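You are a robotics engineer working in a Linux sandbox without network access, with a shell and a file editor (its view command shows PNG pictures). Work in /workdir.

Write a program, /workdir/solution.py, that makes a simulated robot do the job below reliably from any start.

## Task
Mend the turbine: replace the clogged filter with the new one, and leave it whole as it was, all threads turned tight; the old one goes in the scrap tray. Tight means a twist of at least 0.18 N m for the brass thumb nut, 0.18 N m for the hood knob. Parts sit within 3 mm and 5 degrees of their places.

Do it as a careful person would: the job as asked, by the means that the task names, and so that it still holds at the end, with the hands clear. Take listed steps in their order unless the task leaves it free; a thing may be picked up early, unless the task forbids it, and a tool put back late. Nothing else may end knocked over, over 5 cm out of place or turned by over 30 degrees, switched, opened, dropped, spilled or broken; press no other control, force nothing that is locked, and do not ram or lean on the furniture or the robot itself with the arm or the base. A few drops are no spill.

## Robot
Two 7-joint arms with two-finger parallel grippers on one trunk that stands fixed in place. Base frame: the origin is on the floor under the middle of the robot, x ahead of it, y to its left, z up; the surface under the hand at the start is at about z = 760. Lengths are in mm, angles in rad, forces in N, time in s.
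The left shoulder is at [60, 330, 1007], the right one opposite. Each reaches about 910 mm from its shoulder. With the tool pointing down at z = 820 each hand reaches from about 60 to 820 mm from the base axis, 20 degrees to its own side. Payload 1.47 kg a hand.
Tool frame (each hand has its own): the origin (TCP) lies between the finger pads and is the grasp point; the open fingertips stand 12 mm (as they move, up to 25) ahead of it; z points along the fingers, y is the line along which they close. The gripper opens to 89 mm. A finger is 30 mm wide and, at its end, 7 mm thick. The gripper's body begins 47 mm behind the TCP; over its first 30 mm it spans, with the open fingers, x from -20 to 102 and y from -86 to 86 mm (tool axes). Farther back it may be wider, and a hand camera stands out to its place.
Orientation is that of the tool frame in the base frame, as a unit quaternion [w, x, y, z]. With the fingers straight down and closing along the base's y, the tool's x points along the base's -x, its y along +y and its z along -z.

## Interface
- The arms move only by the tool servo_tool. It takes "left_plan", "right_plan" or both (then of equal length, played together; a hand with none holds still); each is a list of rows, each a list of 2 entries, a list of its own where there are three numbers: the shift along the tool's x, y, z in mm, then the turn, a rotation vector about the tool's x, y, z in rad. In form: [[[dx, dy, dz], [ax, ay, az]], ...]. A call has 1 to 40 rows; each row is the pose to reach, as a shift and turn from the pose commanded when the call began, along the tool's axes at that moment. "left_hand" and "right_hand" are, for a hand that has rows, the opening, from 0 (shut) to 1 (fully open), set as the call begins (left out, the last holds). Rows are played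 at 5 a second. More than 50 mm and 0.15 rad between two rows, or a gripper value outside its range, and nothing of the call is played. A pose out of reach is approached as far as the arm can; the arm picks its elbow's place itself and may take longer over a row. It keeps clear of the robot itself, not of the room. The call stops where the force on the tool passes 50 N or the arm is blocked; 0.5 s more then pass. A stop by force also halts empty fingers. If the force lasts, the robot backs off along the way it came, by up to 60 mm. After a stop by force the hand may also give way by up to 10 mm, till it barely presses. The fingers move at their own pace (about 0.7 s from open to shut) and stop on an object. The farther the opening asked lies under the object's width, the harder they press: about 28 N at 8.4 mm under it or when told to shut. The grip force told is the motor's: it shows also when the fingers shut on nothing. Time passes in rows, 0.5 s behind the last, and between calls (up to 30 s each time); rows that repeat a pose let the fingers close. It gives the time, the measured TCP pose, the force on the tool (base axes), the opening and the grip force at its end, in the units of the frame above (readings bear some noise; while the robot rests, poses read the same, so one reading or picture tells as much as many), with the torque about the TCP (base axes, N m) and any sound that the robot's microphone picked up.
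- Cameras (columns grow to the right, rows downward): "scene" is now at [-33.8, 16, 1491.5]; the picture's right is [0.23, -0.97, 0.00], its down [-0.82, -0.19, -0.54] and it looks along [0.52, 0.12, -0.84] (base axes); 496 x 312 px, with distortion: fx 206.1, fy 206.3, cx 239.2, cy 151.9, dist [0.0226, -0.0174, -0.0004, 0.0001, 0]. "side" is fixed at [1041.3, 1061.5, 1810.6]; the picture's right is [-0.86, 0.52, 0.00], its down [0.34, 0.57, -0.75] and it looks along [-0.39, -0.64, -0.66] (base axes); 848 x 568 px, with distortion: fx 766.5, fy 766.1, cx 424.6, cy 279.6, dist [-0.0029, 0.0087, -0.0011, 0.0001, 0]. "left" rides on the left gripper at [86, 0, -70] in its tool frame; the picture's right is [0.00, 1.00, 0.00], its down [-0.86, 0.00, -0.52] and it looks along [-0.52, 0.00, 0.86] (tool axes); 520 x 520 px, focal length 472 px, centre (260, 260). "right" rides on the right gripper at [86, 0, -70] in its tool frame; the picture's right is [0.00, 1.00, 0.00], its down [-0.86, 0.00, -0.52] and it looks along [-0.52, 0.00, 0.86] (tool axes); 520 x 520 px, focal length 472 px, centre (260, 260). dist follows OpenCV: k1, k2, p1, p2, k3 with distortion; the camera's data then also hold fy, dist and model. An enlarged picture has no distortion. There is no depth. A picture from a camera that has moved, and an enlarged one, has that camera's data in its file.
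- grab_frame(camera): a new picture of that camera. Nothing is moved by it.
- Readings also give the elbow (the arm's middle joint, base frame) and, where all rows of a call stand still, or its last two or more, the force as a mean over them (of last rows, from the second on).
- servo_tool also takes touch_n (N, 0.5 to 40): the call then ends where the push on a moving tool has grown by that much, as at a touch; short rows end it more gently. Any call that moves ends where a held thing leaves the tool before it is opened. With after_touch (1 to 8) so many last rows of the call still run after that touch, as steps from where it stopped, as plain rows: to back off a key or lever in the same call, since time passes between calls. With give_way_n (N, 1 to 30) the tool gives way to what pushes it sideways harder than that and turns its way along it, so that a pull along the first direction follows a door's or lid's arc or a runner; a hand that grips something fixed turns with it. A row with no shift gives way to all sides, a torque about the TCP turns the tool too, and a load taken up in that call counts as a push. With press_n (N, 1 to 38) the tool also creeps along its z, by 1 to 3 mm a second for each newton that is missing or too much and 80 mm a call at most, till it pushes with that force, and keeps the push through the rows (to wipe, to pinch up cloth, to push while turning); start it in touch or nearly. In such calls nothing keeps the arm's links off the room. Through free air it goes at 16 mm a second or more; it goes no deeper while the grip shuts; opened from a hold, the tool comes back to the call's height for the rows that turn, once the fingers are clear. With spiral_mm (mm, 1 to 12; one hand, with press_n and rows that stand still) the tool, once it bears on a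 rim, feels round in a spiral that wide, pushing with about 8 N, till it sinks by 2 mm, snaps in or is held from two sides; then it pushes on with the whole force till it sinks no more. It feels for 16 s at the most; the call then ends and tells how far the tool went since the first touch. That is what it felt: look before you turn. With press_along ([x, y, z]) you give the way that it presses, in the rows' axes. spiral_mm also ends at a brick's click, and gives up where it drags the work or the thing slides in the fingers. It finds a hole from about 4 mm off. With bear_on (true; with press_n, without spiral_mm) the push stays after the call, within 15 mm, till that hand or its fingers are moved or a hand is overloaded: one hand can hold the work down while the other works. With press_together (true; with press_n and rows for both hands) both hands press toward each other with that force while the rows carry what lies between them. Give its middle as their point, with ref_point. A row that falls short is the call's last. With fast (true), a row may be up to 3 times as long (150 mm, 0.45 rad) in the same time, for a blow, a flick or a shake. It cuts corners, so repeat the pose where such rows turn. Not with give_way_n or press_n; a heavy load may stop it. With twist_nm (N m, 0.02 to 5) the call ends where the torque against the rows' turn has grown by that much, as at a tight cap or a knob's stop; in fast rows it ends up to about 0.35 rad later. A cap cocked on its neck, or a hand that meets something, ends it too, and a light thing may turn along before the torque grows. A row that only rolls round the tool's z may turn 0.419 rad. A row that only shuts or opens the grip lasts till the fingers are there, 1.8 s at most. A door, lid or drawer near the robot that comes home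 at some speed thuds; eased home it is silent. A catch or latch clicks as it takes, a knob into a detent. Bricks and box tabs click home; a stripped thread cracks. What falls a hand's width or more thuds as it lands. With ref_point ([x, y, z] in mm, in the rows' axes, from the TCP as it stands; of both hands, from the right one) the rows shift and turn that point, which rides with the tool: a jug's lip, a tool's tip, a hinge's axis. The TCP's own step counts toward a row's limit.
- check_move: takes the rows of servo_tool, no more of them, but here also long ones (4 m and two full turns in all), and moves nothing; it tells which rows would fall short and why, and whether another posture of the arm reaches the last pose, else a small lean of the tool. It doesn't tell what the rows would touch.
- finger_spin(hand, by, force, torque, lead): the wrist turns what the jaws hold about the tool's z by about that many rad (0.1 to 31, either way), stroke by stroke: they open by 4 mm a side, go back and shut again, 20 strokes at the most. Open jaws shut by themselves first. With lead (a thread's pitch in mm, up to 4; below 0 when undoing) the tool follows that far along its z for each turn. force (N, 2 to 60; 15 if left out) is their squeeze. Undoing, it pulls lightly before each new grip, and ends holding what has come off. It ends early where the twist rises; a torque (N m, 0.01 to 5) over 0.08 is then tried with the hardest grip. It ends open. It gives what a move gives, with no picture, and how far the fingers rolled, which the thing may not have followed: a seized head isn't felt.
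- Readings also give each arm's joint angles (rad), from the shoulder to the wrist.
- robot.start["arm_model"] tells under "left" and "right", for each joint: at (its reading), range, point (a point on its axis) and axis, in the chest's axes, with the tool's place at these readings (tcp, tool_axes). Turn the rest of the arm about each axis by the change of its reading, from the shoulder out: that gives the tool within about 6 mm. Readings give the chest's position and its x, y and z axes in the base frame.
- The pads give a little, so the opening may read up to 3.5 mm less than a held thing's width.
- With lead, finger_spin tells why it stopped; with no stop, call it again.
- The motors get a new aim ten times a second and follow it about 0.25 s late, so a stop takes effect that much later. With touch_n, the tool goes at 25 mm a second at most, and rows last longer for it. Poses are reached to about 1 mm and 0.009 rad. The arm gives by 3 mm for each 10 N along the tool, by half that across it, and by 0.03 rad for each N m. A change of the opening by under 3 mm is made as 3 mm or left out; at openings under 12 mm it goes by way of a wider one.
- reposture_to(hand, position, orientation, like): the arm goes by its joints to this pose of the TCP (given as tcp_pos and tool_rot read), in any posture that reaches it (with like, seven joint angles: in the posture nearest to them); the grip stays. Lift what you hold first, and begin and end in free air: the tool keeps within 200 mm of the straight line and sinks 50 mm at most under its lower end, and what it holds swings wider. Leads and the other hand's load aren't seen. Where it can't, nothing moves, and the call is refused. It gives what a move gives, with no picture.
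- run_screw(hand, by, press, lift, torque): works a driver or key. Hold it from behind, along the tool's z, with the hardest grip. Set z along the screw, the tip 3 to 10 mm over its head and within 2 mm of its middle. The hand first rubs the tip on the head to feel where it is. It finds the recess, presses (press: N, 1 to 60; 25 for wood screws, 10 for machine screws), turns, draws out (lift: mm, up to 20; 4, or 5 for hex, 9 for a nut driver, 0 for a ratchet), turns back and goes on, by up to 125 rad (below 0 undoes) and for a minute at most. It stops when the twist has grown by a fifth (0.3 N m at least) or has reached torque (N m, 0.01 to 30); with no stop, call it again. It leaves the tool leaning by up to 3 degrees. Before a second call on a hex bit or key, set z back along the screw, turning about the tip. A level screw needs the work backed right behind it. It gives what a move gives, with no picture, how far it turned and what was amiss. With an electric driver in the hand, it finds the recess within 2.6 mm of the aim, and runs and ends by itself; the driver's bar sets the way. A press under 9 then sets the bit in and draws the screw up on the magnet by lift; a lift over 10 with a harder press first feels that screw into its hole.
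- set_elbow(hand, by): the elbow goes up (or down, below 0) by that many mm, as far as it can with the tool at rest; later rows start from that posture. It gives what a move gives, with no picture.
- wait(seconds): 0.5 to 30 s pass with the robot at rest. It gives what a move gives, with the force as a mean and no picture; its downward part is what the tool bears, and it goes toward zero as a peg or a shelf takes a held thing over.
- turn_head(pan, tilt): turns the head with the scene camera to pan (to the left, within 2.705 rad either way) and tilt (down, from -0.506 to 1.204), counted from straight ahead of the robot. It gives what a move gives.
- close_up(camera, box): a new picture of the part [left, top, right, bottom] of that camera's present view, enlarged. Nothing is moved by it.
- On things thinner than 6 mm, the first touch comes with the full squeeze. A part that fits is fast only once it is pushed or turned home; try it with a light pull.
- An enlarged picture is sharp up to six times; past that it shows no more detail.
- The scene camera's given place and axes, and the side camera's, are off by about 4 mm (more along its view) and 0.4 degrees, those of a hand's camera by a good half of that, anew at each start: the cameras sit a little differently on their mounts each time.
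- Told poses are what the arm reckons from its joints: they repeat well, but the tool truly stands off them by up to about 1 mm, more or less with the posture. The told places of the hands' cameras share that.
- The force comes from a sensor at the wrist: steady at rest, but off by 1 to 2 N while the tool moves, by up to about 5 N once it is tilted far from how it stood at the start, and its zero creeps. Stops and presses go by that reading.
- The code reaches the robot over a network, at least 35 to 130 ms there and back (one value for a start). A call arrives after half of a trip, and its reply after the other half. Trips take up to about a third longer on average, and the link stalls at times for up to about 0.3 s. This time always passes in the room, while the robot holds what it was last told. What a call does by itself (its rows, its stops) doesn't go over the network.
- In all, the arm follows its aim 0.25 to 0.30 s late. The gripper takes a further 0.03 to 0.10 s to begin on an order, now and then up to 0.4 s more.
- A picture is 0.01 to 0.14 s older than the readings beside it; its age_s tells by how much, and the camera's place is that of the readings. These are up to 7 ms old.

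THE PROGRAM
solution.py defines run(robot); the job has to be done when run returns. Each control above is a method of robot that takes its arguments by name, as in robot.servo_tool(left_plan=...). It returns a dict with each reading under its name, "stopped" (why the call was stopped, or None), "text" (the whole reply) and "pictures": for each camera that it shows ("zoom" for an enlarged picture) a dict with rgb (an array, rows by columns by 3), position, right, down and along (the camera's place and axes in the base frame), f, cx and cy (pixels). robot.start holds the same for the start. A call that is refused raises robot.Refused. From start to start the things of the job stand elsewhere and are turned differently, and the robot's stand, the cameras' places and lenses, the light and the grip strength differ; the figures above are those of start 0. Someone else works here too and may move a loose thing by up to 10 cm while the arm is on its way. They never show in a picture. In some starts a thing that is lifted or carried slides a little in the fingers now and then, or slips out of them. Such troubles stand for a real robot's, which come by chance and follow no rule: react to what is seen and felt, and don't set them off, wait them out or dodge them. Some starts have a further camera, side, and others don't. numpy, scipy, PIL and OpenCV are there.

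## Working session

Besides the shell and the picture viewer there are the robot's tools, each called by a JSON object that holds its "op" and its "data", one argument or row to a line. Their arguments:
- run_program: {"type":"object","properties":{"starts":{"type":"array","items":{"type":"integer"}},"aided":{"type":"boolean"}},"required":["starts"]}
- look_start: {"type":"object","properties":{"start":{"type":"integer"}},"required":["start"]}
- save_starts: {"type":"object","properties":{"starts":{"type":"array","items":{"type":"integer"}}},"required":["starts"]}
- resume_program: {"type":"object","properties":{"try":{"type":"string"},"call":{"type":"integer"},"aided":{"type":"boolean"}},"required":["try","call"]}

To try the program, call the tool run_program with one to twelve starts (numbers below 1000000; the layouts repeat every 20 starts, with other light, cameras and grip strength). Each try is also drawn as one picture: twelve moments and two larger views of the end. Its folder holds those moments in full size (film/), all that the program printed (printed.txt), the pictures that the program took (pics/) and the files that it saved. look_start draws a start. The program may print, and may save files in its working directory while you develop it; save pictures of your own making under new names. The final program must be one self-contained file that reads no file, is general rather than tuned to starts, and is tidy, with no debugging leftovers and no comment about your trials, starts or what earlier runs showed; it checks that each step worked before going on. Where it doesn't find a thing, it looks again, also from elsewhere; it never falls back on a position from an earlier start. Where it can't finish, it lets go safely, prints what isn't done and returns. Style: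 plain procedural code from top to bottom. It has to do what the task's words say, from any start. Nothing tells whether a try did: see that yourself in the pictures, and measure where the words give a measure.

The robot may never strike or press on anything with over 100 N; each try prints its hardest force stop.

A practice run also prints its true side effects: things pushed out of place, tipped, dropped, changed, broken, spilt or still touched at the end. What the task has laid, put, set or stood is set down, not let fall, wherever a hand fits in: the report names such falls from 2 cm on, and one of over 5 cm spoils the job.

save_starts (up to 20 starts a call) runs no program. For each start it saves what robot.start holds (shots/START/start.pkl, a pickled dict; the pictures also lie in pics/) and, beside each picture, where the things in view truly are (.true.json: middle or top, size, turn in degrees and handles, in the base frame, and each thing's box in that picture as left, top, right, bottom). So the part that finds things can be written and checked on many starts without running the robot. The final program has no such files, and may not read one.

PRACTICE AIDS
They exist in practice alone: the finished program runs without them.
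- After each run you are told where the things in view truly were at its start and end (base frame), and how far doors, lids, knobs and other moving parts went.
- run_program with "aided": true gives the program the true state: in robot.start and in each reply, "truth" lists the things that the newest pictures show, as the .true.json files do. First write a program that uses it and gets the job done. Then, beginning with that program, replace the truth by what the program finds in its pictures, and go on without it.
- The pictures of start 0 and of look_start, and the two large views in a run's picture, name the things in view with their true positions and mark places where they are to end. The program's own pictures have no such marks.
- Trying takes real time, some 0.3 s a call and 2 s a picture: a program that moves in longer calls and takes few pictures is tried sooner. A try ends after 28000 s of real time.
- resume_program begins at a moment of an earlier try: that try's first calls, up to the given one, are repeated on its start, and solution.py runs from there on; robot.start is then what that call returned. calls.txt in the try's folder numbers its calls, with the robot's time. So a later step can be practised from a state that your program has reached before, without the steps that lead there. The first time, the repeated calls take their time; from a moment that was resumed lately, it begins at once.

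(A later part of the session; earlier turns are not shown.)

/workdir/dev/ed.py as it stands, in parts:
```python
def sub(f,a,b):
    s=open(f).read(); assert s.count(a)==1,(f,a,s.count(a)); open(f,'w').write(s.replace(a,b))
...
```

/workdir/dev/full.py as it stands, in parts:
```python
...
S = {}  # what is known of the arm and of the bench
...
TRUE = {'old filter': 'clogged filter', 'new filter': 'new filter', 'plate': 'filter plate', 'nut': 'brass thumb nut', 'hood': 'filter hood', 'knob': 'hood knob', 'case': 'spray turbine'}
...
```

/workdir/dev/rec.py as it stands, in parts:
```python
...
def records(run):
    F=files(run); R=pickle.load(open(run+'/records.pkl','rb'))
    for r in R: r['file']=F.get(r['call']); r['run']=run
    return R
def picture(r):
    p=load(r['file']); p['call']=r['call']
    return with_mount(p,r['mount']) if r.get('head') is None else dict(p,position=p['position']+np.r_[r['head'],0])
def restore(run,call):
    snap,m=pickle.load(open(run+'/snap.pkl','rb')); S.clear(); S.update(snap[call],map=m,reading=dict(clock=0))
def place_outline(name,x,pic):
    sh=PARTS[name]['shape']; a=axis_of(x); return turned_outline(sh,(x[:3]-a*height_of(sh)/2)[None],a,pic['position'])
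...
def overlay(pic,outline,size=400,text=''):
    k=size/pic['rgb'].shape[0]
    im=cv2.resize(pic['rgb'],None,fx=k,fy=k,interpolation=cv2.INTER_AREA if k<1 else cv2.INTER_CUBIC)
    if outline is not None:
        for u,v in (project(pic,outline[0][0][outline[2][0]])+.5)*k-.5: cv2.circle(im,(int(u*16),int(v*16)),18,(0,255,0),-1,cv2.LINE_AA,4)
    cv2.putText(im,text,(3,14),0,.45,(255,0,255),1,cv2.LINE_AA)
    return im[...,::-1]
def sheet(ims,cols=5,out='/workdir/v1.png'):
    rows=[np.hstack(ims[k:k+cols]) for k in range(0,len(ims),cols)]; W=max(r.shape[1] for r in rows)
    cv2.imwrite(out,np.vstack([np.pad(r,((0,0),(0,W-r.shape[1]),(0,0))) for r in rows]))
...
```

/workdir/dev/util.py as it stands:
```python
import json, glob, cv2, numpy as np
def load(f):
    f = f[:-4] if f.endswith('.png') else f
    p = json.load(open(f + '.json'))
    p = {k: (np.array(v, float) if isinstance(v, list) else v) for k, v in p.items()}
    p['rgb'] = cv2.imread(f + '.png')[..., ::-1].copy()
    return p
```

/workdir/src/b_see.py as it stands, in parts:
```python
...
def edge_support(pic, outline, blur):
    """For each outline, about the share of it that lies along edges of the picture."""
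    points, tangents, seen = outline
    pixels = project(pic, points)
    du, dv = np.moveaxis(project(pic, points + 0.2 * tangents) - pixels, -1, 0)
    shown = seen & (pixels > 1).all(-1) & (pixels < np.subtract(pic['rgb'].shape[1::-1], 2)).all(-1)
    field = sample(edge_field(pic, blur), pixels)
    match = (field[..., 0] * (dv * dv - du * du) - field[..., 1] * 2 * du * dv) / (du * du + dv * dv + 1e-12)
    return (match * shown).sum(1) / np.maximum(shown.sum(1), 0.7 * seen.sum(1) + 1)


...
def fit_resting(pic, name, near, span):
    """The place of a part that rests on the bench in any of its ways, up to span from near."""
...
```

```bash
cd /workdir; cat src/e_job*; cat dev/build.sh dev/ed.py dev/p_topple.py
```

```text
# ---------------------------------------------------------------- handling parts

def close_on(name):
    set_fingers(0.0)
    if abs(reading('width') - S['width']) > 2.5:
        raise Setback('the fingers did not close on the %s' % name)
    S['held'] = name


def let_go():
    """Open the fingers round the part and draw them off it."""
    S['held'] = None
    set_fingers(max(reading('width'), S['width']) + 14)
    feel_to(S['pose'][2] + 25, force=8.0, step=5.0)


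def parking_spot(name):
    """A place on bare table, far from its edges and from other things, and within easy reach."""
    radius = radius_of(PARTS[name]['shape'])
    cells = S['map'][(S['map'][:, 2] > radius + 12) & (surface(S['map'][:, :2]) == TABLE)]
    spots, gaps = cells[:, :2], np.full(len(cells), 60.0)
    for other, place in S['loose'].items():
        gaps = np.minimum(gaps, np.linalg.norm(spots - place[:2], axis=1) - radius - radius_of(PARTS[other]['shape']))
    stretch = np.maximum(np.linalg.norm(spots - SHOULDERS[S['hand']], axis=1) - 600, 0)
    merit = np.minimum(cells[:, 2], 85) + 1.5 * gaps - 0.08 * np.linalg.norm(spots - S['stud'], axis=1) - 0.3 * stretch
    for least_room in (15, 5):
        for best in np.argsort(-merit)[:400:2]:
            if gaps[best] > least_room and plan_release(np.r_[spots[best], TABLE])[1] > least_room:
                return np.r_[spots[best], TABLE]
    raise Setback('there is no free place for the %s' % name)


def set_down(spot):
    """Stand the held part on this spot, feeling for the surface."""
    name = S['held']
    pose = plan_release(spot)[0]
    carry(raised(pose, HOVER))
    gauge_held()
    pose = pose_for(spot, pose[3])
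    move(np.r_[pose[:2], S['pose'][2], pose[3:]])
    feel_to(pose[2] - min(15, lowest(pose, BODY) - spot[2] - 3))
    if abs(S['pose'][2] - pose[2]) > 12:
        raise Setback('the %s did not come to stand' % name)
    note('set down', name, spot, 'dz', S['pose'][2] - pose[2], 'tilt', held_place(pose)[3]) #DEV
    S['loose'][name] = held_place(S['pose'])
    let_go()


def pick_up(name):
    """Take a part that rests on the bench."""
    search(name)
    pose, room = plan_grip(name, S['loose'][name])
    note('grip pose', name, pose, S['grip'], 'room', room) #DEV
    if room < 1.5:
        raise Setback('there is no room for the fingers round the %s' % name)
    set_fingers(S['width'] + 14)
    travel(np.r_[pose[:2], S['pose'][2], pose[3:]])
    if feel_to(pose[2], force=4.0, step=3.0) and S['pose'][2] > pose[2] + 4:
        raise Setback('the fingers met something beside the %s' % name)
    close_on(name)
    del S['loose'][name]
    move(raised(S['pose'], HOVER), step=10.0)


def comes_up():
    """Pull lightly on the held part; True if it follows, else the pull is taken off again."""
    start, level = S['pose'], measured()[2]
    if move(raised(start, 10.0), step=1.0, settle=1, touch_n=5.0) and measured()[2] > level + 4:
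        return True
    move(start)
    return False


def unscrew(name):
    """Break the held part loose, run it up its thread, and end holding it free."""
    pitch = PARTS[name]['pitch']
    S['held'] = None
    spin(-3, pitch, 0.45)
    for _ in range(10):
        ended = spin(-31, pitch, 0.08)
        if 'come off' in ended:
            close_on(name)
        elif ended:
            # Where it catches, it is eased back and then turned on under a light pull.
            move(stud_pose(S['pose'][2]))
            close_on(name)
            move(turned(S['pose'], -1.1), twist_nm=0.15)
            move(raised(S['pose'], 1.5))
            move(turned(raised(S['pose'], 0.7), 2.6), twist_nm=0.45)
        if ended and comes_up():
            return
        S['held'] = None
    raise Setback('the %s does not come off its thread' % name)


def lift_off_stud(name):
    if feel_to(S['pose'][2] + STUD_TIP + 12 - held_foot(S['pose']), force=10.0, step=4.0):
        raise Setback('the %s does not lift off the stud' % name)
    S['stack'].remove(name)


def take_off(name, foot):
    """Take the top part off the stud, unscrewing it if it is on a thread."""
    part = PARTS[name]
    seated = np.r_[S['stud'], part['seat']]
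    if np.linalg.norm(foot - seated) < 3.5:
        foot = seated
    level, S['width'] = part['waist']
    pose = leaning(foot + (level + PADS) * UP, heading(foot) - np.pi / 2 * ('pitch' in part))
    S['grip'] = ((PADS + level - height_of(part['shape']) / 2) * UP, 0.0)
    set_fingers(S['width'] + 14)
    move(raised(pose, max(20.0, STUD_TIP + 35 - pose[2])))
    if feel_to(pose[2], force=4.0, step=3.0) and S['pose'][2] > pose[2] + 3:
        raise Setback('the fingers met something beside the %s' % name)
    close_on(name)
    if 'pitch' in part and (foot is seated or not comes_up()):
        unscrew(name)
    lift_off_stud(name)


def get_hold(name):
    """Take the part from the stud or from the bench, wherever it is."""
    if name in S['stack']:
        sight_stud()
        foot = sight_on_stud(name)
        if foot is not None:
            return take_off(name, foot)
        S['stack'].remove(name)
        S['loose'][name] = standing(PARTS[name]['shape'], np.r_[S['stud'], DECK])
    pick_up(name)


def put_on(name):
    """Lower the held part over the stud, down to its seat or to the start of its thread."""
    part = PARTS[name]
    bearing = heading(S['stud']) + 2.4 * ('pitch' in part)
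    rest = np.r_[S['stud'], part['seat'] + part.get('thread', 0.0)]
    carry(raised(pose_for(rest, bearing), STUD_TIP + 16 - rest[2]))
    pic = hand_picture()
    case, support = fit_straight(pic, CASE_EDGES, [*S['stud'], S['case turn']], 30, 0.1)
    record('check', 'case', pic, case, support) #DEV
    if support < 0.22 or np.linalg.norm(case[:2] - S['stud']) > 5:
        raise Setback('the turbine is no longer where it stood')
    if not gauge_held():
        raise Setback('the %s sits askew in the fingers' % name)
    pose = pose_for(rest, bearing)
    move(raised(pose, STUD_TIP + 5 - rest[2]), step=4.0, settle=1)
    S['stack'].append(name)
    for _ in range(3):
        touched = feel_to(pose[2] - 16)
        note('touch', name, touched, 'dz', S['pose'][2] - pose[2], (measured() - pose)[:2]) #DEV
        if not touched:
            raise Setback('the %s met no seat' % name)
        if S['pose'][2] < pose[2] + 2.0:
            return
        move(S['pose'], press_n=8.0, spiral_mm=3.0)
        move(raised(S['pose'], 1.5))
    raise Setback('the %s does not go down the stud' % name)


def screw_tight(name):
    """Start the held part on its thread, and turn it until the twist is reached."""
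    part, bearing = PARTS[name], S['pose'][3]
    spot = np.r_[S['stud'], part['seat']]
    offset = S['pose'] - pose_for(spot, bearing)
    move(*[pose_for(spot, bearing - turn) + offset for turn in np.linspace(0.12, 4.8, 40)], press_n=4.0, twist_nm=0.25)
    if comes_up():
        if part.get('even'):  # its thread starts from one face only, so it counts as upside down
            S['grip'] = (S['grip'][0], np.pi)
        raise Setback('the %s did not catch its thread' % name)
    S['held'] = None
    set_fingers(S['width'] + 12)
    hold = part['seat'] + part['waist'][0] + PADS
    move(stud_pose(hold + part['thread'] - part['pitch'], np.pi / 2))
    ended = ''
    for _ in range(5):
        ended = ended or spin(31, part['pitch'], TWIST)
    if 'torque asked' not in ended:
        raise Setback('the %s does not get tight' % name)
    note('tight', name, 'dz', S['pose'][2] - hold) #DEV


# ---------------------------------------------------------------- the job

def prepare():
    for hand in SHOULDERS:
        use_hand(hand)
        park_hand()
    survey()
    stretch = {hand: np.linalg.norm(S['stud'] - shoulder) for hand, shoulder in SHOULDERS.items()}
    use_hand('right' if stretch['right'] < max(635, stretch['left']) else 'left')
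    calibrate()


def remove(name):
    get_hold(name)
    set_down(parking_spot(name))


def hold_upright(name):
    """Take the part; one that lies askew in the fingers is first stood on the table and taken anew."""
    get_hold(name)
    for _ in range(5):
        if abs(S['grip'][1]) < 0.2:
            return
        set_down(parking_spot(name))
        pick_up(name)
    raise Setback('the %s does not come upright' % name)


def sight_tray():
    """Carry the held part over the tray, and renew the tray's place."""
    for height, turn in ((40, 0.0), (110, 0.0), (110, 0.0), (110, 2.1), (110, -2.1), (110, 0.0)):
        pose = raised(pose_for(np.r_[S['tray'][:2], TRAY_FLOOR], heading(S['tray']) + turn), height)
        (carry if height < 50 else travel)(pose)
        pic = hand_picture()
        tray, support = fit_straight(pic, TRAY_EDGES, S['tray'], 120, 0.8)
        record('tray', 'tray', pic, tray, support) #DEV
        if support > 0.3:
            moved, S['tray'] = np.linalg.norm((tray - S['tray'])[:2]), tray
            if moved < 15:
                return
    raise Setback('the scrap tray was not seen')


def scrap(name):
    hold_upright(name)
    sight_tray()
    set_down(np.r_[S['tray'][:2], TRAY_FLOOR])
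    pic = hand_picture()
    place, support = fit_resting(pic, name, S['tray'], 25)
    record('scrapped', name, pic, place, support) #DEV
    if support < 0.25:
        raise Setback('the %s does not rest in the tray' % name)


def install(name):
    if name not in S['stack'] and not S['sighted']:
        if not sight_stud():
            raise Setback('the tip of the stud was not seen')
    S['sighted'] = False
    hold_upright(name)
    put_on(name)
    if 'pitch' in PARTS[name]:
        screw_tight(name)
    let_go()
    S['sighted'] = sight_stud()
    foot = sight_on_stud(name)
    if foot is None or np.linalg.norm(foot - [*S['stud'], PARTS[name]['seat']]) > 3.5:
        raise Setback('the %s is not in its seat' % name)


def free_hand(name):
    """After a setback: stand on the bench what is still held, and take the open fingers clear."""
    if S['held'] and name in S['stack']:
        if comes_up():
            lift_off_stud(name)
    if S['held'] and name not in S['stack']:
        return set_down(parking_spot(name))
    let_go()
    if name in S['loose'] and np.linalg.norm(S['loose'][name][:2] - S['stud']) < 15:
        del S['loose'][name]
        S['stack'].append(name)


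def attempt(step, name):
    for _ in range(6):
        try:
            if S['unsettled']:
                free_hand(name)
            S['unsettled'] = True
            step(name)
            S['unsettled'] = False
            return True
        except Setback as trouble:
            print('Setback:', trouble)
            note('SETBACK', trouble) #DEV
    return False


STEPS = [(remove, 'knob'), (remove, 'hood'), (remove, 'nut'), (remove, 'plate'), (scrap, 'old filter'),
         (install, 'new filter'), (install, 'plate'), (install, 'nut'), (install, 'hood'), (install, 'knob')]


def work(steps):
    for number, (step, name) in enumerate(steps):
        S['step'] = len(STEPS) - len(steps) + number #DEV
        if not attempt(step, name):
            print('Not done:', ', '.join('%s the %s' % (step.__name__, name) for step, name in steps[number:]))
            free_hand(name)
            break
    else:
        print('done')
    park_hand()


def run(robot):
    robot = Spy(robot) #DEV
    S.update(robot=robot, reading=robot.start, held=None, mount=np.zeros(6), loose={}, unsettled=False, sighted=False, width=0.0,
             stack=['old filter', 'plate', 'nut', 'hood', 'knob'])
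    S['head shift'] = np.zeros(2)
    try:
        prepare()
        work(STEPS)
    except Setback as trouble:
        print('Not done:', trouble)
    finally: #DEV
        dump() #DEV
#!/bin/bash
cd /workdir; cat src/[a-e]_*.py > dev/full.py
if [ "$1" = final ]; then sed '/^#DEV-BEGIN/,/^#DEV-END/d; /#DEV$/d' dev/full.py > solution.py; else cp dev/full.py solution.py; fi
python3 -m py_compile solution.py && wc -l solution.py

def sub(f,a,b):
    s=open(f).read(); assert s.count(a)==1,(f,a,s.count(a)); open(f,'w').write(s.replace(a,b))
def swap(f,name,new):
    s=open(f).read(); i=s.index('def '+name+'('); j=s.find('\n\n\n',i); j=len(s) if j<0 else j
    open(f,'w').write(s[:i]+new.strip('\n')+(s[j:] or '\n'))
A,B,C,D,E=('/workdir/src/'+n for n in('a_head.py','b_see.py','c_arm.py','d_find.py','e_job.py'))
def true_state(name):
    for t in S.get('truth', []):
        if t['name'] == TRUE[name] and 'centre' in t: return t
def topple(name, pick_lean, drop_lean, height, turn=0.0, spot=None):
    """take the part with a lean, and let it fall from a height at another lean"""
    search(name); place = S['loose'][name]; part = PARTS[name]; axis = axis_of(place)
    bearings = heading(place) + np.linspace(-2.5, 2.5, 31)
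    if place[3] == LYING: bearings = [heading(place) + (place[4] - heading(place)) % (2 * np.pi) - np.pi]
    level, S['width'] = part['waist'] if name == 'plate' else girth_of(part['shape']); poses = []; set_fingers(S['width'] + 14)
    for bearing in bearings:
        pose = leaning(place[:3], bearing, pick_lean)
        pose[:3] += (level - height_of(part['shape']) / 2) * axis - PADS * attitude(pose)[:, 2] + 4 * UP; poses.append(pose)
    best, room = roomiest(name, poses, 0); pose = poses[best]; axes = attitude(pose); note('topple room', room)
    feel_to(S['pose'][2] + 30); travel(raised(pose, 50)); feel_to(pose[2]); close_on(name); del S['loose'][name]
    S['grip'] = ((place[:3] - pose[:3]) @ axes, np.arctan2(axis @ axes[:, 0], -axis @ axes[:, 2]))
    move(raised(S['pose'], 30))
    spot = np.r_[S['stud'] + [-20, -360], TABLE] if spot is None else spot
    goal = leaning(spot, heading(spot) + turn, drop_lean); goal[:3] -= attitude(goal) @ S['grip'][0]
    goal[2] += TABLE + height - held_foot(goal)
    goal[2] += max(0, TABLE + 5 - lowest(goal, BODY))
    travel(raised(goal, 30)); feel_to(goal[2])
    S['loose'][name] = standing(part['shape'], spot); let_go()
    note('TOPPLED', name)
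def recover(name):
    for k in range(3):
        try:
            hold_upright(name); set_down(parking_spot(name)); note('RECOVERED', name); return True
        except Setback as t:
            note('SETBACK', t); free_hand(name)
```

```bash
cd /workdir; cat dev/refit.py dev/rec.py dev/show.sh dev/resume.py dev/summ.py; ls runs | tail -40; cat /tmp/q.py | tail -30
```

```text
"""refit.py glob: repeat the recorded fits with the present code and compare"""
from rec import *
import time
full.note=lambda *a: None
full.record=lambda *a,**k: None
for run in sorted(glob.glob('/workdir/runs/'+sys.argv[1])):
    out={}
    for r in records(run):
        if r['call']>300 or (len(sys.argv)>2 and r['tag'] not in sys.argv[2:]): continue
        restore(run,r['call']-1); p=picture(r); n=r['name']; t=time.time(); old=r['result']
        if 'edge' not in S: m=S['map']; S['edge']=m[m[:,2]>12][:,0].min()-12
        if r['tag']=='held':
            g,s=fit_held(p,r['pose'],n); ax=attitude(r['pose']); d=np.linalg.norm(r['pose'][:3]+ax@g[0]-r['foot']-r['axis']*height_of(PARTS[n]['shape'])/2)
        elif r['tag']=='far': x,s=fit_resting(dict(p,rgb=p['rgb'][:370]),n,r['near'],135); d=np.linalg.norm((x-old)[:4])
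        elif r['tag']=='near': x,s=fit_resting(p,n,S['loose'][n],12); d=np.linalg.norm((x-old)[:4])
        elif r['tag']=='case': x,s=fit_straight(p,CASE_EDGES,[*S['stud'],S['case turn']],120,.7); d=np.linalg.norm(x-old)
        elif r['tag']=='calib': x,s=fit_floating(p,KNOB,np.r_[S['stud'],934],6); d=np.linalg.norm(x-old)
        else: continue
        out.setdefault(r['tag'],[]).append((d,s-r['support'],time.time()-t))
        if d>1 or s<r['support']-.03: print('   ',r['call'],r['tag'],n,'d %.1f %.2f->%.2f'%(d,r['support'],s))
    print(run[-11:],{k:(np.max(v,0).round(2),np.min(v,0)[1].round(2)) for k,v in out.items()})
import sys, os, glob, pickle
sys.path.insert(0,'/workdir/dev')
cwd=os.getcwd(); os.chdir('/tmp')
from full import *
import full
os.chdir(cwd)
from util import load
def files(run):
    calls=[int(l.split()[0]) for l in open(run+'/calls.txt') if l.split()[-1] in('grab_frame','close_up')]
    fs=sorted((f for f in glob.glob(run+'/pics/*.png') if not os.path.basename(f).startswith('000_')),key=lambda f:int(os.path.basename(f).split('_')[0]))
    return dict(zip(calls[len(calls)-len(fs):],fs))
def records(run):
    F=files(run); R=pickle.load(open(run+'/records.pkl','rb'))
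    for r in R: r['file']=F.get(r['call']); r['run']=run
    return R
def picture(r):
    p=load(r['file']); p['call']=r['call']
    return with_mount(p,r['mount']) if r.get('head') is None else dict(p,position=p['position']+np.r_[r['head'],0])
def restore(run,call):
    snap,m=pickle.load(open(run+'/snap.pkl','rb')); S.clear(); S.update(snap[call],map=m,reading=dict(clock=0))
def place_outline(name,x,pic):
    sh=PARTS[name]['shape']; a=axis_of(x); return turned_outline(sh,(x[:3]-a*height_of(sh)/2)[None],a,pic['position'])
def outline_of(r,pic):
    n=r['name']; x=np.array(r['result'])
    if n in('case','tray'): return straight_outline(CASE_EDGES if n=='case' else TRAY_EDGES,x[None])
    shape=STUD_END if n=='tip' else PARTS[n]['shape']
    if r['tag']=='held': return turned_outline(shape,r['foot'][None],r['axis'],pic['position'])
    if len(x)==5: return place_outline(n,x,pic)
    return turned_outline(shape,x[None],UP,pic['position'])
def overlay(pic,outline,size=400,text=''):
    k=size/pic['rgb'].shape[0]
    im=cv2.resize(pic['rgb'],None,fx=k,fy=k,interpolation=cv2.INTER_AREA if k<1 else cv2.INTER_CUBIC)
    if outline is not None:
        for u,v in (project(pic,outline[0][0][outline[2][0]])+.5)*k-.5: cv2.circle(im,(int(u*16),int(v*16)),18,(0,255,0),-1,cv2.LINE_AA,4)
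    cv2.putText(im,text,(3,14),0,.45,(255,0,255),1,cv2.LINE_AA)
    return im[...,::-1]
def sheet(ims,cols=5,out='/workdir/v1.png'):
    rows=[np.hstack(ims[k:k+cols]) for k in range(0,len(ims),cols)]; W=max(r.shape[1] for r in rows)
    cv2.imwrite(out,np.vstack([np.pad(r,((0,0),(0,W-r.shape[1]),(0,0))) for r in rows]))
if __name__=='__main__':
    # rec.py size cols run:call,call ...
    ims=[]
    for a in sys.argv[3:]:
        run,cs=a.split(':'); run=glob.glob('/workdir/runs/'+run)[0]; F=files(run)
        R={r['call']:r for r in records(run)} if os.path.exists(run+'/records.pkl') else {}
        for c in map(int,cs.split(',')):
            if c in R:
                p=picture(R[c]); ims.append(overlay(p,outline_of(R[c],p),int(sys.argv[1]),'%s #%d %s %.2f'%(run.split('start')[1],c,R[c]['tag'],R[c]['support'])))
            else: ims.append(overlay(load(F[c]),None,int(sys.argv[1]),'%s #%d'%(run.split('start')[1],c)))
    sheet(ims,int(sys.argv[2]))
#!/bin/bash
# show.sh [run] : the notes of a run, briefly
r=$(ls -d /workdir/runs/${1:-*} | tail -1); echo $r
grep -v "^   #\|  tilt \| case \| tip \| calib " $r/log.txt | sed 's/np.float64//; s/array//; s/ pic [0-9]*//; s/  */ /g; s/support //; s/ z \[.*//' | cut -c1-150
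"""resume.py run call [extra.py]: solution.py that restores the state of that call and goes on"""
import sys,pickle,base64,zlib,glob
run=glob.glob('/workdir/runs/'+sys.argv[1])[0]; call=int(sys.argv[2])
snap,m=pickle.load(open(run+'/snap.pkl','rb')); s=dict(snap[call],map=m)
body=open(sys.argv[3]).read() if len(sys.argv)>3 else 'def probe():\n    work(STEPS[S["step"]:])\n'
open('/workdir/solution.py','w').write(open('/workdir/dev/full.py').read()+'\n\n'+body+'''

def run(robot):
    import base64, zlib
    S.update(pickle.loads(zlib.decompress(base64.b64decode(%r))))
    S.update(robot=Spy(robot), reading=robot.start)
    if S['hand'] + '_width' not in robot.start: S['reading'] = S['robot'].wait(seconds=0.5)
    S['head view'] = S['robot'].grab_frame(camera='scene')['pictures']['scene']
    try: probe()
    finally: dump()
'''%base64.b64encode(zlib.compress(pickle.dumps(s))).decode())
print({k:s[k] for k in('step','held','stack','unsettled')})
import sys,glob,re,pickle,numpy as np
np.set_printoptions(suppress=True,precision=1,linewidth=200)
for a in sys.argv[1:]:
  for run in sorted(glob.glob('/workdir/runs/'+a)):
    R=pickle.load(open(run+'/records.pkl','rb')); L=open(run+'/log.txt').read().splitlines()
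    mins={}
    for r in R: mins.setdefault(r['tag'],[]).append((round(float(r['support']),2),r['name'],r['call']))
    print(run.split('/')[-1],' '.join('%s %.2f %s#%d;'%(t,*min(v)) for t,v in mins.items()))
    for r in R:
        if r['tag']=='held' and (abs(r['result'][3])>.04 or abs(r['result'][0])>2.8 or abs(r['result'][2])>2.2):
            print('    held',r['name'],r['call'],r['result'][:3],'%.2f'%r['result'][3],'%.2f'%r['support'])
    far={}
    for l in L:
        m=re.search(r'touch (.*) (True|False) dz (\S+)',l)
        if m and (abs(float(m.group(3)))>1.8 or m.group(2)=='False'): print('   ',l[:150])
        m=re.search(r'(set down|tight) .* dz (\S+)',l)
        if m and abs(float(m.group(2)))>2: print('   ',l[:150])
        if 'SETBACK' in l or 'spiral' in l or 'left the tool' in l: print('   ',l[:200])
    for r in R:
        if r['tag']=='far' and 'near' in r and np.linalg.norm(r['near'][:2]-r['result'][:2])>6: print('    moved',r['name'],r['call'],r['near'],r['result'])
014_start59
015_start40
015_start44
016_start40
016_start44
017_start40
018_start40
019_start40
019_start44
020_start44
021_start44
022_start44
023_start41
023_start42
023_start43
023_start45
023_start46
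023_start47
023_start48
023_start49
023_start50
023_start51
023_start52
023_start53
024_start41
024_start43
024_start46
024_start53
025_start40
025_start43
025_start44
025_start46
025_start55
025_start58
026_start43
027_start43
028_start43
029_start43
030_start43
031_start43
    if place[3] == LYING: bearings = [heading(place) + (place[4] - heading(place)) % (2 * np.pi) - np.pi]
    level, S['width'] = part['waist'] if name == 'plate' else girth_of(part['shape']); poses = []; set_fingers(S['width'] + 14)
    for bearing in bearings:
        pose = leaning(place[:3], bearing, pick_lean)
        pose[:3] += (level - height_of(part['shape']) / 2) * axis - PADS * attitude(pose)[:, 2] + 4 * UP; poses.append(pose)
    best, room = roomiest(name, poses, 0); pose = poses[best]; axes = attitude(pose); note('topple room', room)
    feel_to(S['pose'][2] + 30); travel(raised(pose, 50)); feel_to(pose[2]); close_on(name); del S['loose'][name]
    S['grip'] = ((place[:3] - pose[:3]) @ axes, np.arctan2(axis @ axes[:, 0], -axis @ axes[:, 2]))
    move(raised(S['pose'], 30))
    spot = np.r_[S['stud'] + [-20, -360], TABLE] if spot is None else spot
    goal = leaning(spot, heading(spot) + turn, drop_lean); goal[:3] -= attitude(goal) @ S['grip'][0]
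    goal[2] += TABLE + height - held_foot(goal)
    goal[2] += max(0, TABLE + 5 - lowest(goal, BODY))
    travel(raised(goal, 30)); feel_to(goal[2])
    S['loose'][name] = standing(part['shape'], spot); let_go()
    note('TOPPLED', name)
def recover(name):
    for k in range(3):
        try:
            hold_upright(name); set_down(parking_spot(name)); note('RECOVERED', name); return True
        except Setback as t:
            note('SETBACK', t); free_hand(name)
def probe():
    S['unsettled'] = False
    T = (.45, -.95, 2)
    for name, many in (('plate', [(.45, -1.35, 4)]), ('knob', [T, T]), ('new filter', [T]), ('hood', [T, (.45, -.5, 2)]), ('hood', [T, T])):
        try:
            for args in many: topple(name, *args, spot=np.r_[S['stud'] + [-50, -590], TABLE])
        except Setback as t: note('PROBE SETBACK', t); free_hand(name)
        recover(name)
```

View /workdir/v1.png

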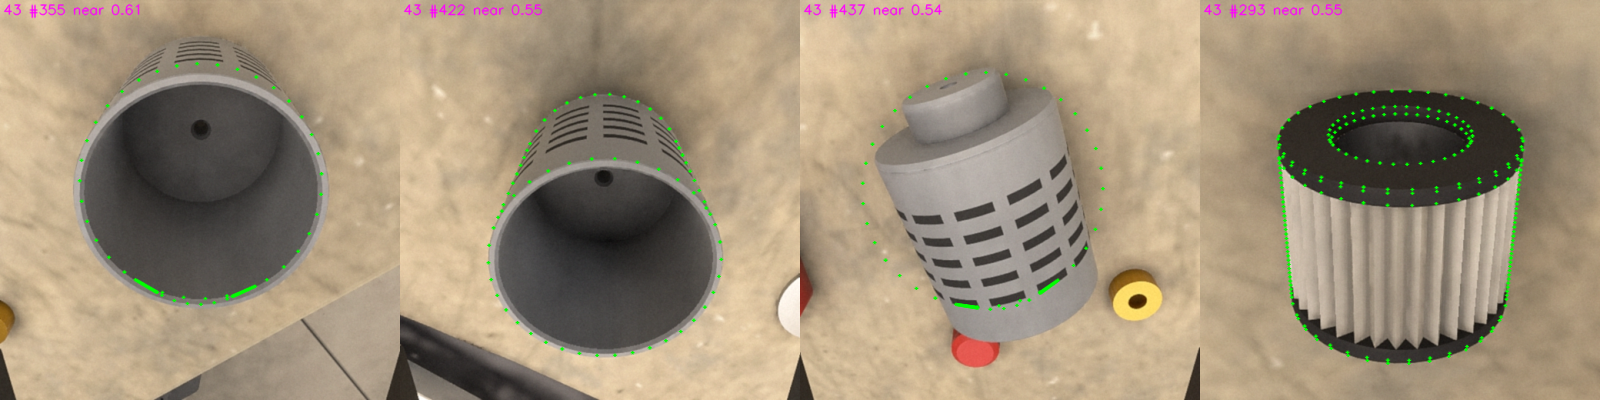

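```bash
cd /workdir; python3 - <<'E'
import sys; sys.path.insert(0,'dev')
from ed import *
sub(B,'''    match = (field[..., 0] * (dv * dv - du * du) - field[..., 1] * 2 * du * dv) / (du * du + dv * dv + 1e-12)
    return (match * shown).sum(1) / np.maximum(shown.sum(1), 0.7 * seen.sum(1) + 1)
''','''    length = np.hypot(du, dv) + 1e-6
    match = (field[..., 0] * (dv * dv - du * du) - field[..., 1] * 2 * du * dv) / length
    return (match * shown).sum(1) / np.maximum((length * shown).sum(1), 0.7 * (length * seen).sum(1) + 1e-6)
''')
E
dev/build.sh; cat > dev/hoodfit.py <<'E'
from rec import *
import time
full.record=lambda *a,**k: None
out=[]
full.note=lambda *a: out.append('%.2f:%.2f'%(a[1],a[3]))
def true_of(r):
    for t in r['truth'] or []:
        if t['name']==TRUE[r['name']] and 'centre' in t: return t
ims=[]
for g in sys.argv[1].split(','):
  for run in sorted(glob.glob('/workdir/runs/'+g)):
    for r in records(run):
        if r['tag'] not in('far','near') or r['name'] not in sys.argv[2:] or not r['file']: continue
        restore(run,r['call']-1); p=picture(r); n=r['name']; out.clear(); t0=time.time()
        if 'edge' not in S: m=S['map']; S['edge']=m[m[:,2]>12][:,0].min()-12
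        if r['tag']=='far': x,s=fit_resting(dict(p,rgb=p['rgb'][:370]),n,r['near'],135)
        else: x,s=fit_resting(p,n,S['loose'][n],14)
        t=true_of(r)
        print(run[-11:-8],r['call'],r['tag'],n,x,'%.2f'%s,' '.join(out),'| true',t and (t['centre'],t['tilt']),'%.0fs'%(time.time()-t0))
        ims.append(overlay(p,place_outline(n,x,p),260,'%d %s %.2f'%(r['call'],r['tag'],s)))
sheet(ims[:42],7)
E
python3 dev/hoodfit.py '031*' hood
```

```text
1222 solution.py
031 322 far hood [ 617.12 -434.19  809.5     0.      0.  ] 0.66 0.00:0.66 | true None 0s
031 324 near hood [ 616.94 -433.41  809.5     0.      0.  ] 0.62 0.00:0.62 | true None 0s
031 338 far hood [ 527.21 -678.25  797.5     1.57    2.5 ] 0.54 0.00:0.25 1.57:0.54 2.47:0.38 3.14:0.23 | true None 4s
031 340 near hood [ 527.48 -677.81  797.5     1.57    2.5 ] 0.48 0.00:0.07 1.57:0.48 2.47:0.23 3.14:0.13 | true None 1s
031 353 far hood [ 520.89 -662.31  810.54    2.47    2.4 ] 0.66 0.00:0.24 1.57:0.38 2.47:0.66 | true None 4s
031 355 near hood [ 516.85 -661.83  810.54    2.47    2.49] 0.57 0.00:0.10 1.57:0.27 2.47:0.57 3.14:0.38 | true None 1s
031 364 far hood [ 540.43 -684.03  810.54    2.47    2.61] 0.58 0.00:0.23 1.57:0.33 2.47:0.58 3.14:0.53 | true None 4s
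031 366 near hood [ 540.57 -682.68  810.54    2.47    2.57] 0.58 0.00:0.09 1.57:0.27 2.47:0.58 3.14:0.18 | true None 1s
031 375 far hood [ 568.44 -693.8   810.54    2.47    2.48] 0.57 0.00:0.24 1.57:0.35 2.47:0.57 3.14:0.55 | true None 4s
031 377 near hood [ 570.96 -693.89  810.54    2.47    2.42] 0.56 0.00:0.10 1.57:0.26 2.47:0.56 3.14:0.36 | true None 1s
031 386 far hood [ 567.18 -695.9   810.54    2.47    2.58] 0.58 0.00:0.25 1.57:0.36 2.47:0.58 3.14:0.56 | true None 4s
031 388 near hood [ 569.88 -695.55  810.54    2.47    2.49] 0.57 0.00:0.10 1.57:0.27 2.47:0.57 3.14:0.36 | true None 1s
031 398 far hood [ 585.25 -687.09  810.54    2.47    2.44] 0.59 0.00:0.25 1.57:0.34 2.47:0.59 3.14:0.56 | true None 4s
031 400 near hood [ 587.85 -684.99  810.54    2.47    2.34] 0.58 0.00:0.09 1.57:0.26 2.47:0.58 3.14:0.23 | true None 1s
031 409 far hood [ 581.61 -691.56  810.54    2.47    2.66] 0.57 0.00:0.27 1.57:0.37 2.47:0.57 3.14:0.54 | true None 4s
031 411 near hood [ 585.3  -688.43  810.54    2.47    2.52] 0.58 0.00:0.10 1.57:0.27 2.47:0.58 3.14:0.24 | true None 1s
031 420 far hood [ 603.99 -709.82  810.54    2.47    2.68] 0.54 0.00:0.32 1.57:0.31 2.47:0.54 3.14:0.57 | true None 4s
031 422 near hood [ 629.78 -723.31  809.5     3.14    0.  ] 0.57 0.00:0.14 1.57:0.27 2.47:0.24 3.14:0.57 | true None 1s
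031 435 far hood [ 604.41 -430.13  797.5     1.57    0.18] 0.52 0.00:0.24 1.57:0.52 2.47:0.42 3.14:0.27 | true None 4s
031 437 near hood [ 604.44 -431.21  797.5     1.57    0.2 ] 0.45 0.00:0.09 1.57:0.45 2.47:0.31 3.14:0.17 | true None 1s
031 450 far hood [ 615.65 -409.47  810.54    2.47   -3.36] 0.63 0.00:0.24 1.57:0.34 2.47:0.63 | true None 4s
031 452 near hood [ 610.07 -410.81  810.54    2.47   -3.24] 0.53 0.00:0.10 1.57:0.25 2.47:0.53 3.14:0.20 | true None 1s
```

```bash
cd /workdir; nproc; time python3 dev/refit.py '025_start4[04]*'
```

```text
2
    148 far new filter d 174.5 0.50->0.37
    151 far new filter d 174.8 0.51->0.39
    159 near new filter d 8.3 0.20->0.16
    162 far new filter d 0.0 0.71->0.66
025_start40 {'case': (array([0.27, 0.02, 0.5 ]), np.float64(-0.0)), 'calib': (array([0.26, 0.01, 0.17]), np.float64(-0.0)), 'held': (array([0.44, 0.02, 0.88]), np.float64(-0.0)), 'far': (array([174.77,   0.03,   4.79]), np.float64(-0.13)), 'near': (array([8.28, 0.02, 0.89]), np.float64(-0.04))}
025_start44 {'case': (array([0.19, 0.02, 0.51]), np.float64(-0.0)), 'calib': (array([0.25, 0.01, 0.17]), np.float64(-0.0)), 'held': (array([0.39, 0.02, 0.86]), np.float64(-0.0)), 'far': (array([0.25, 0.04, 0.45]), np.float64(-0.0)), 'near': (array([0.  , 0.01, 0.93]), np.float64(-0.0))}
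real	0m46.778s
user	0m45.322s
sys	0m1.955s
```

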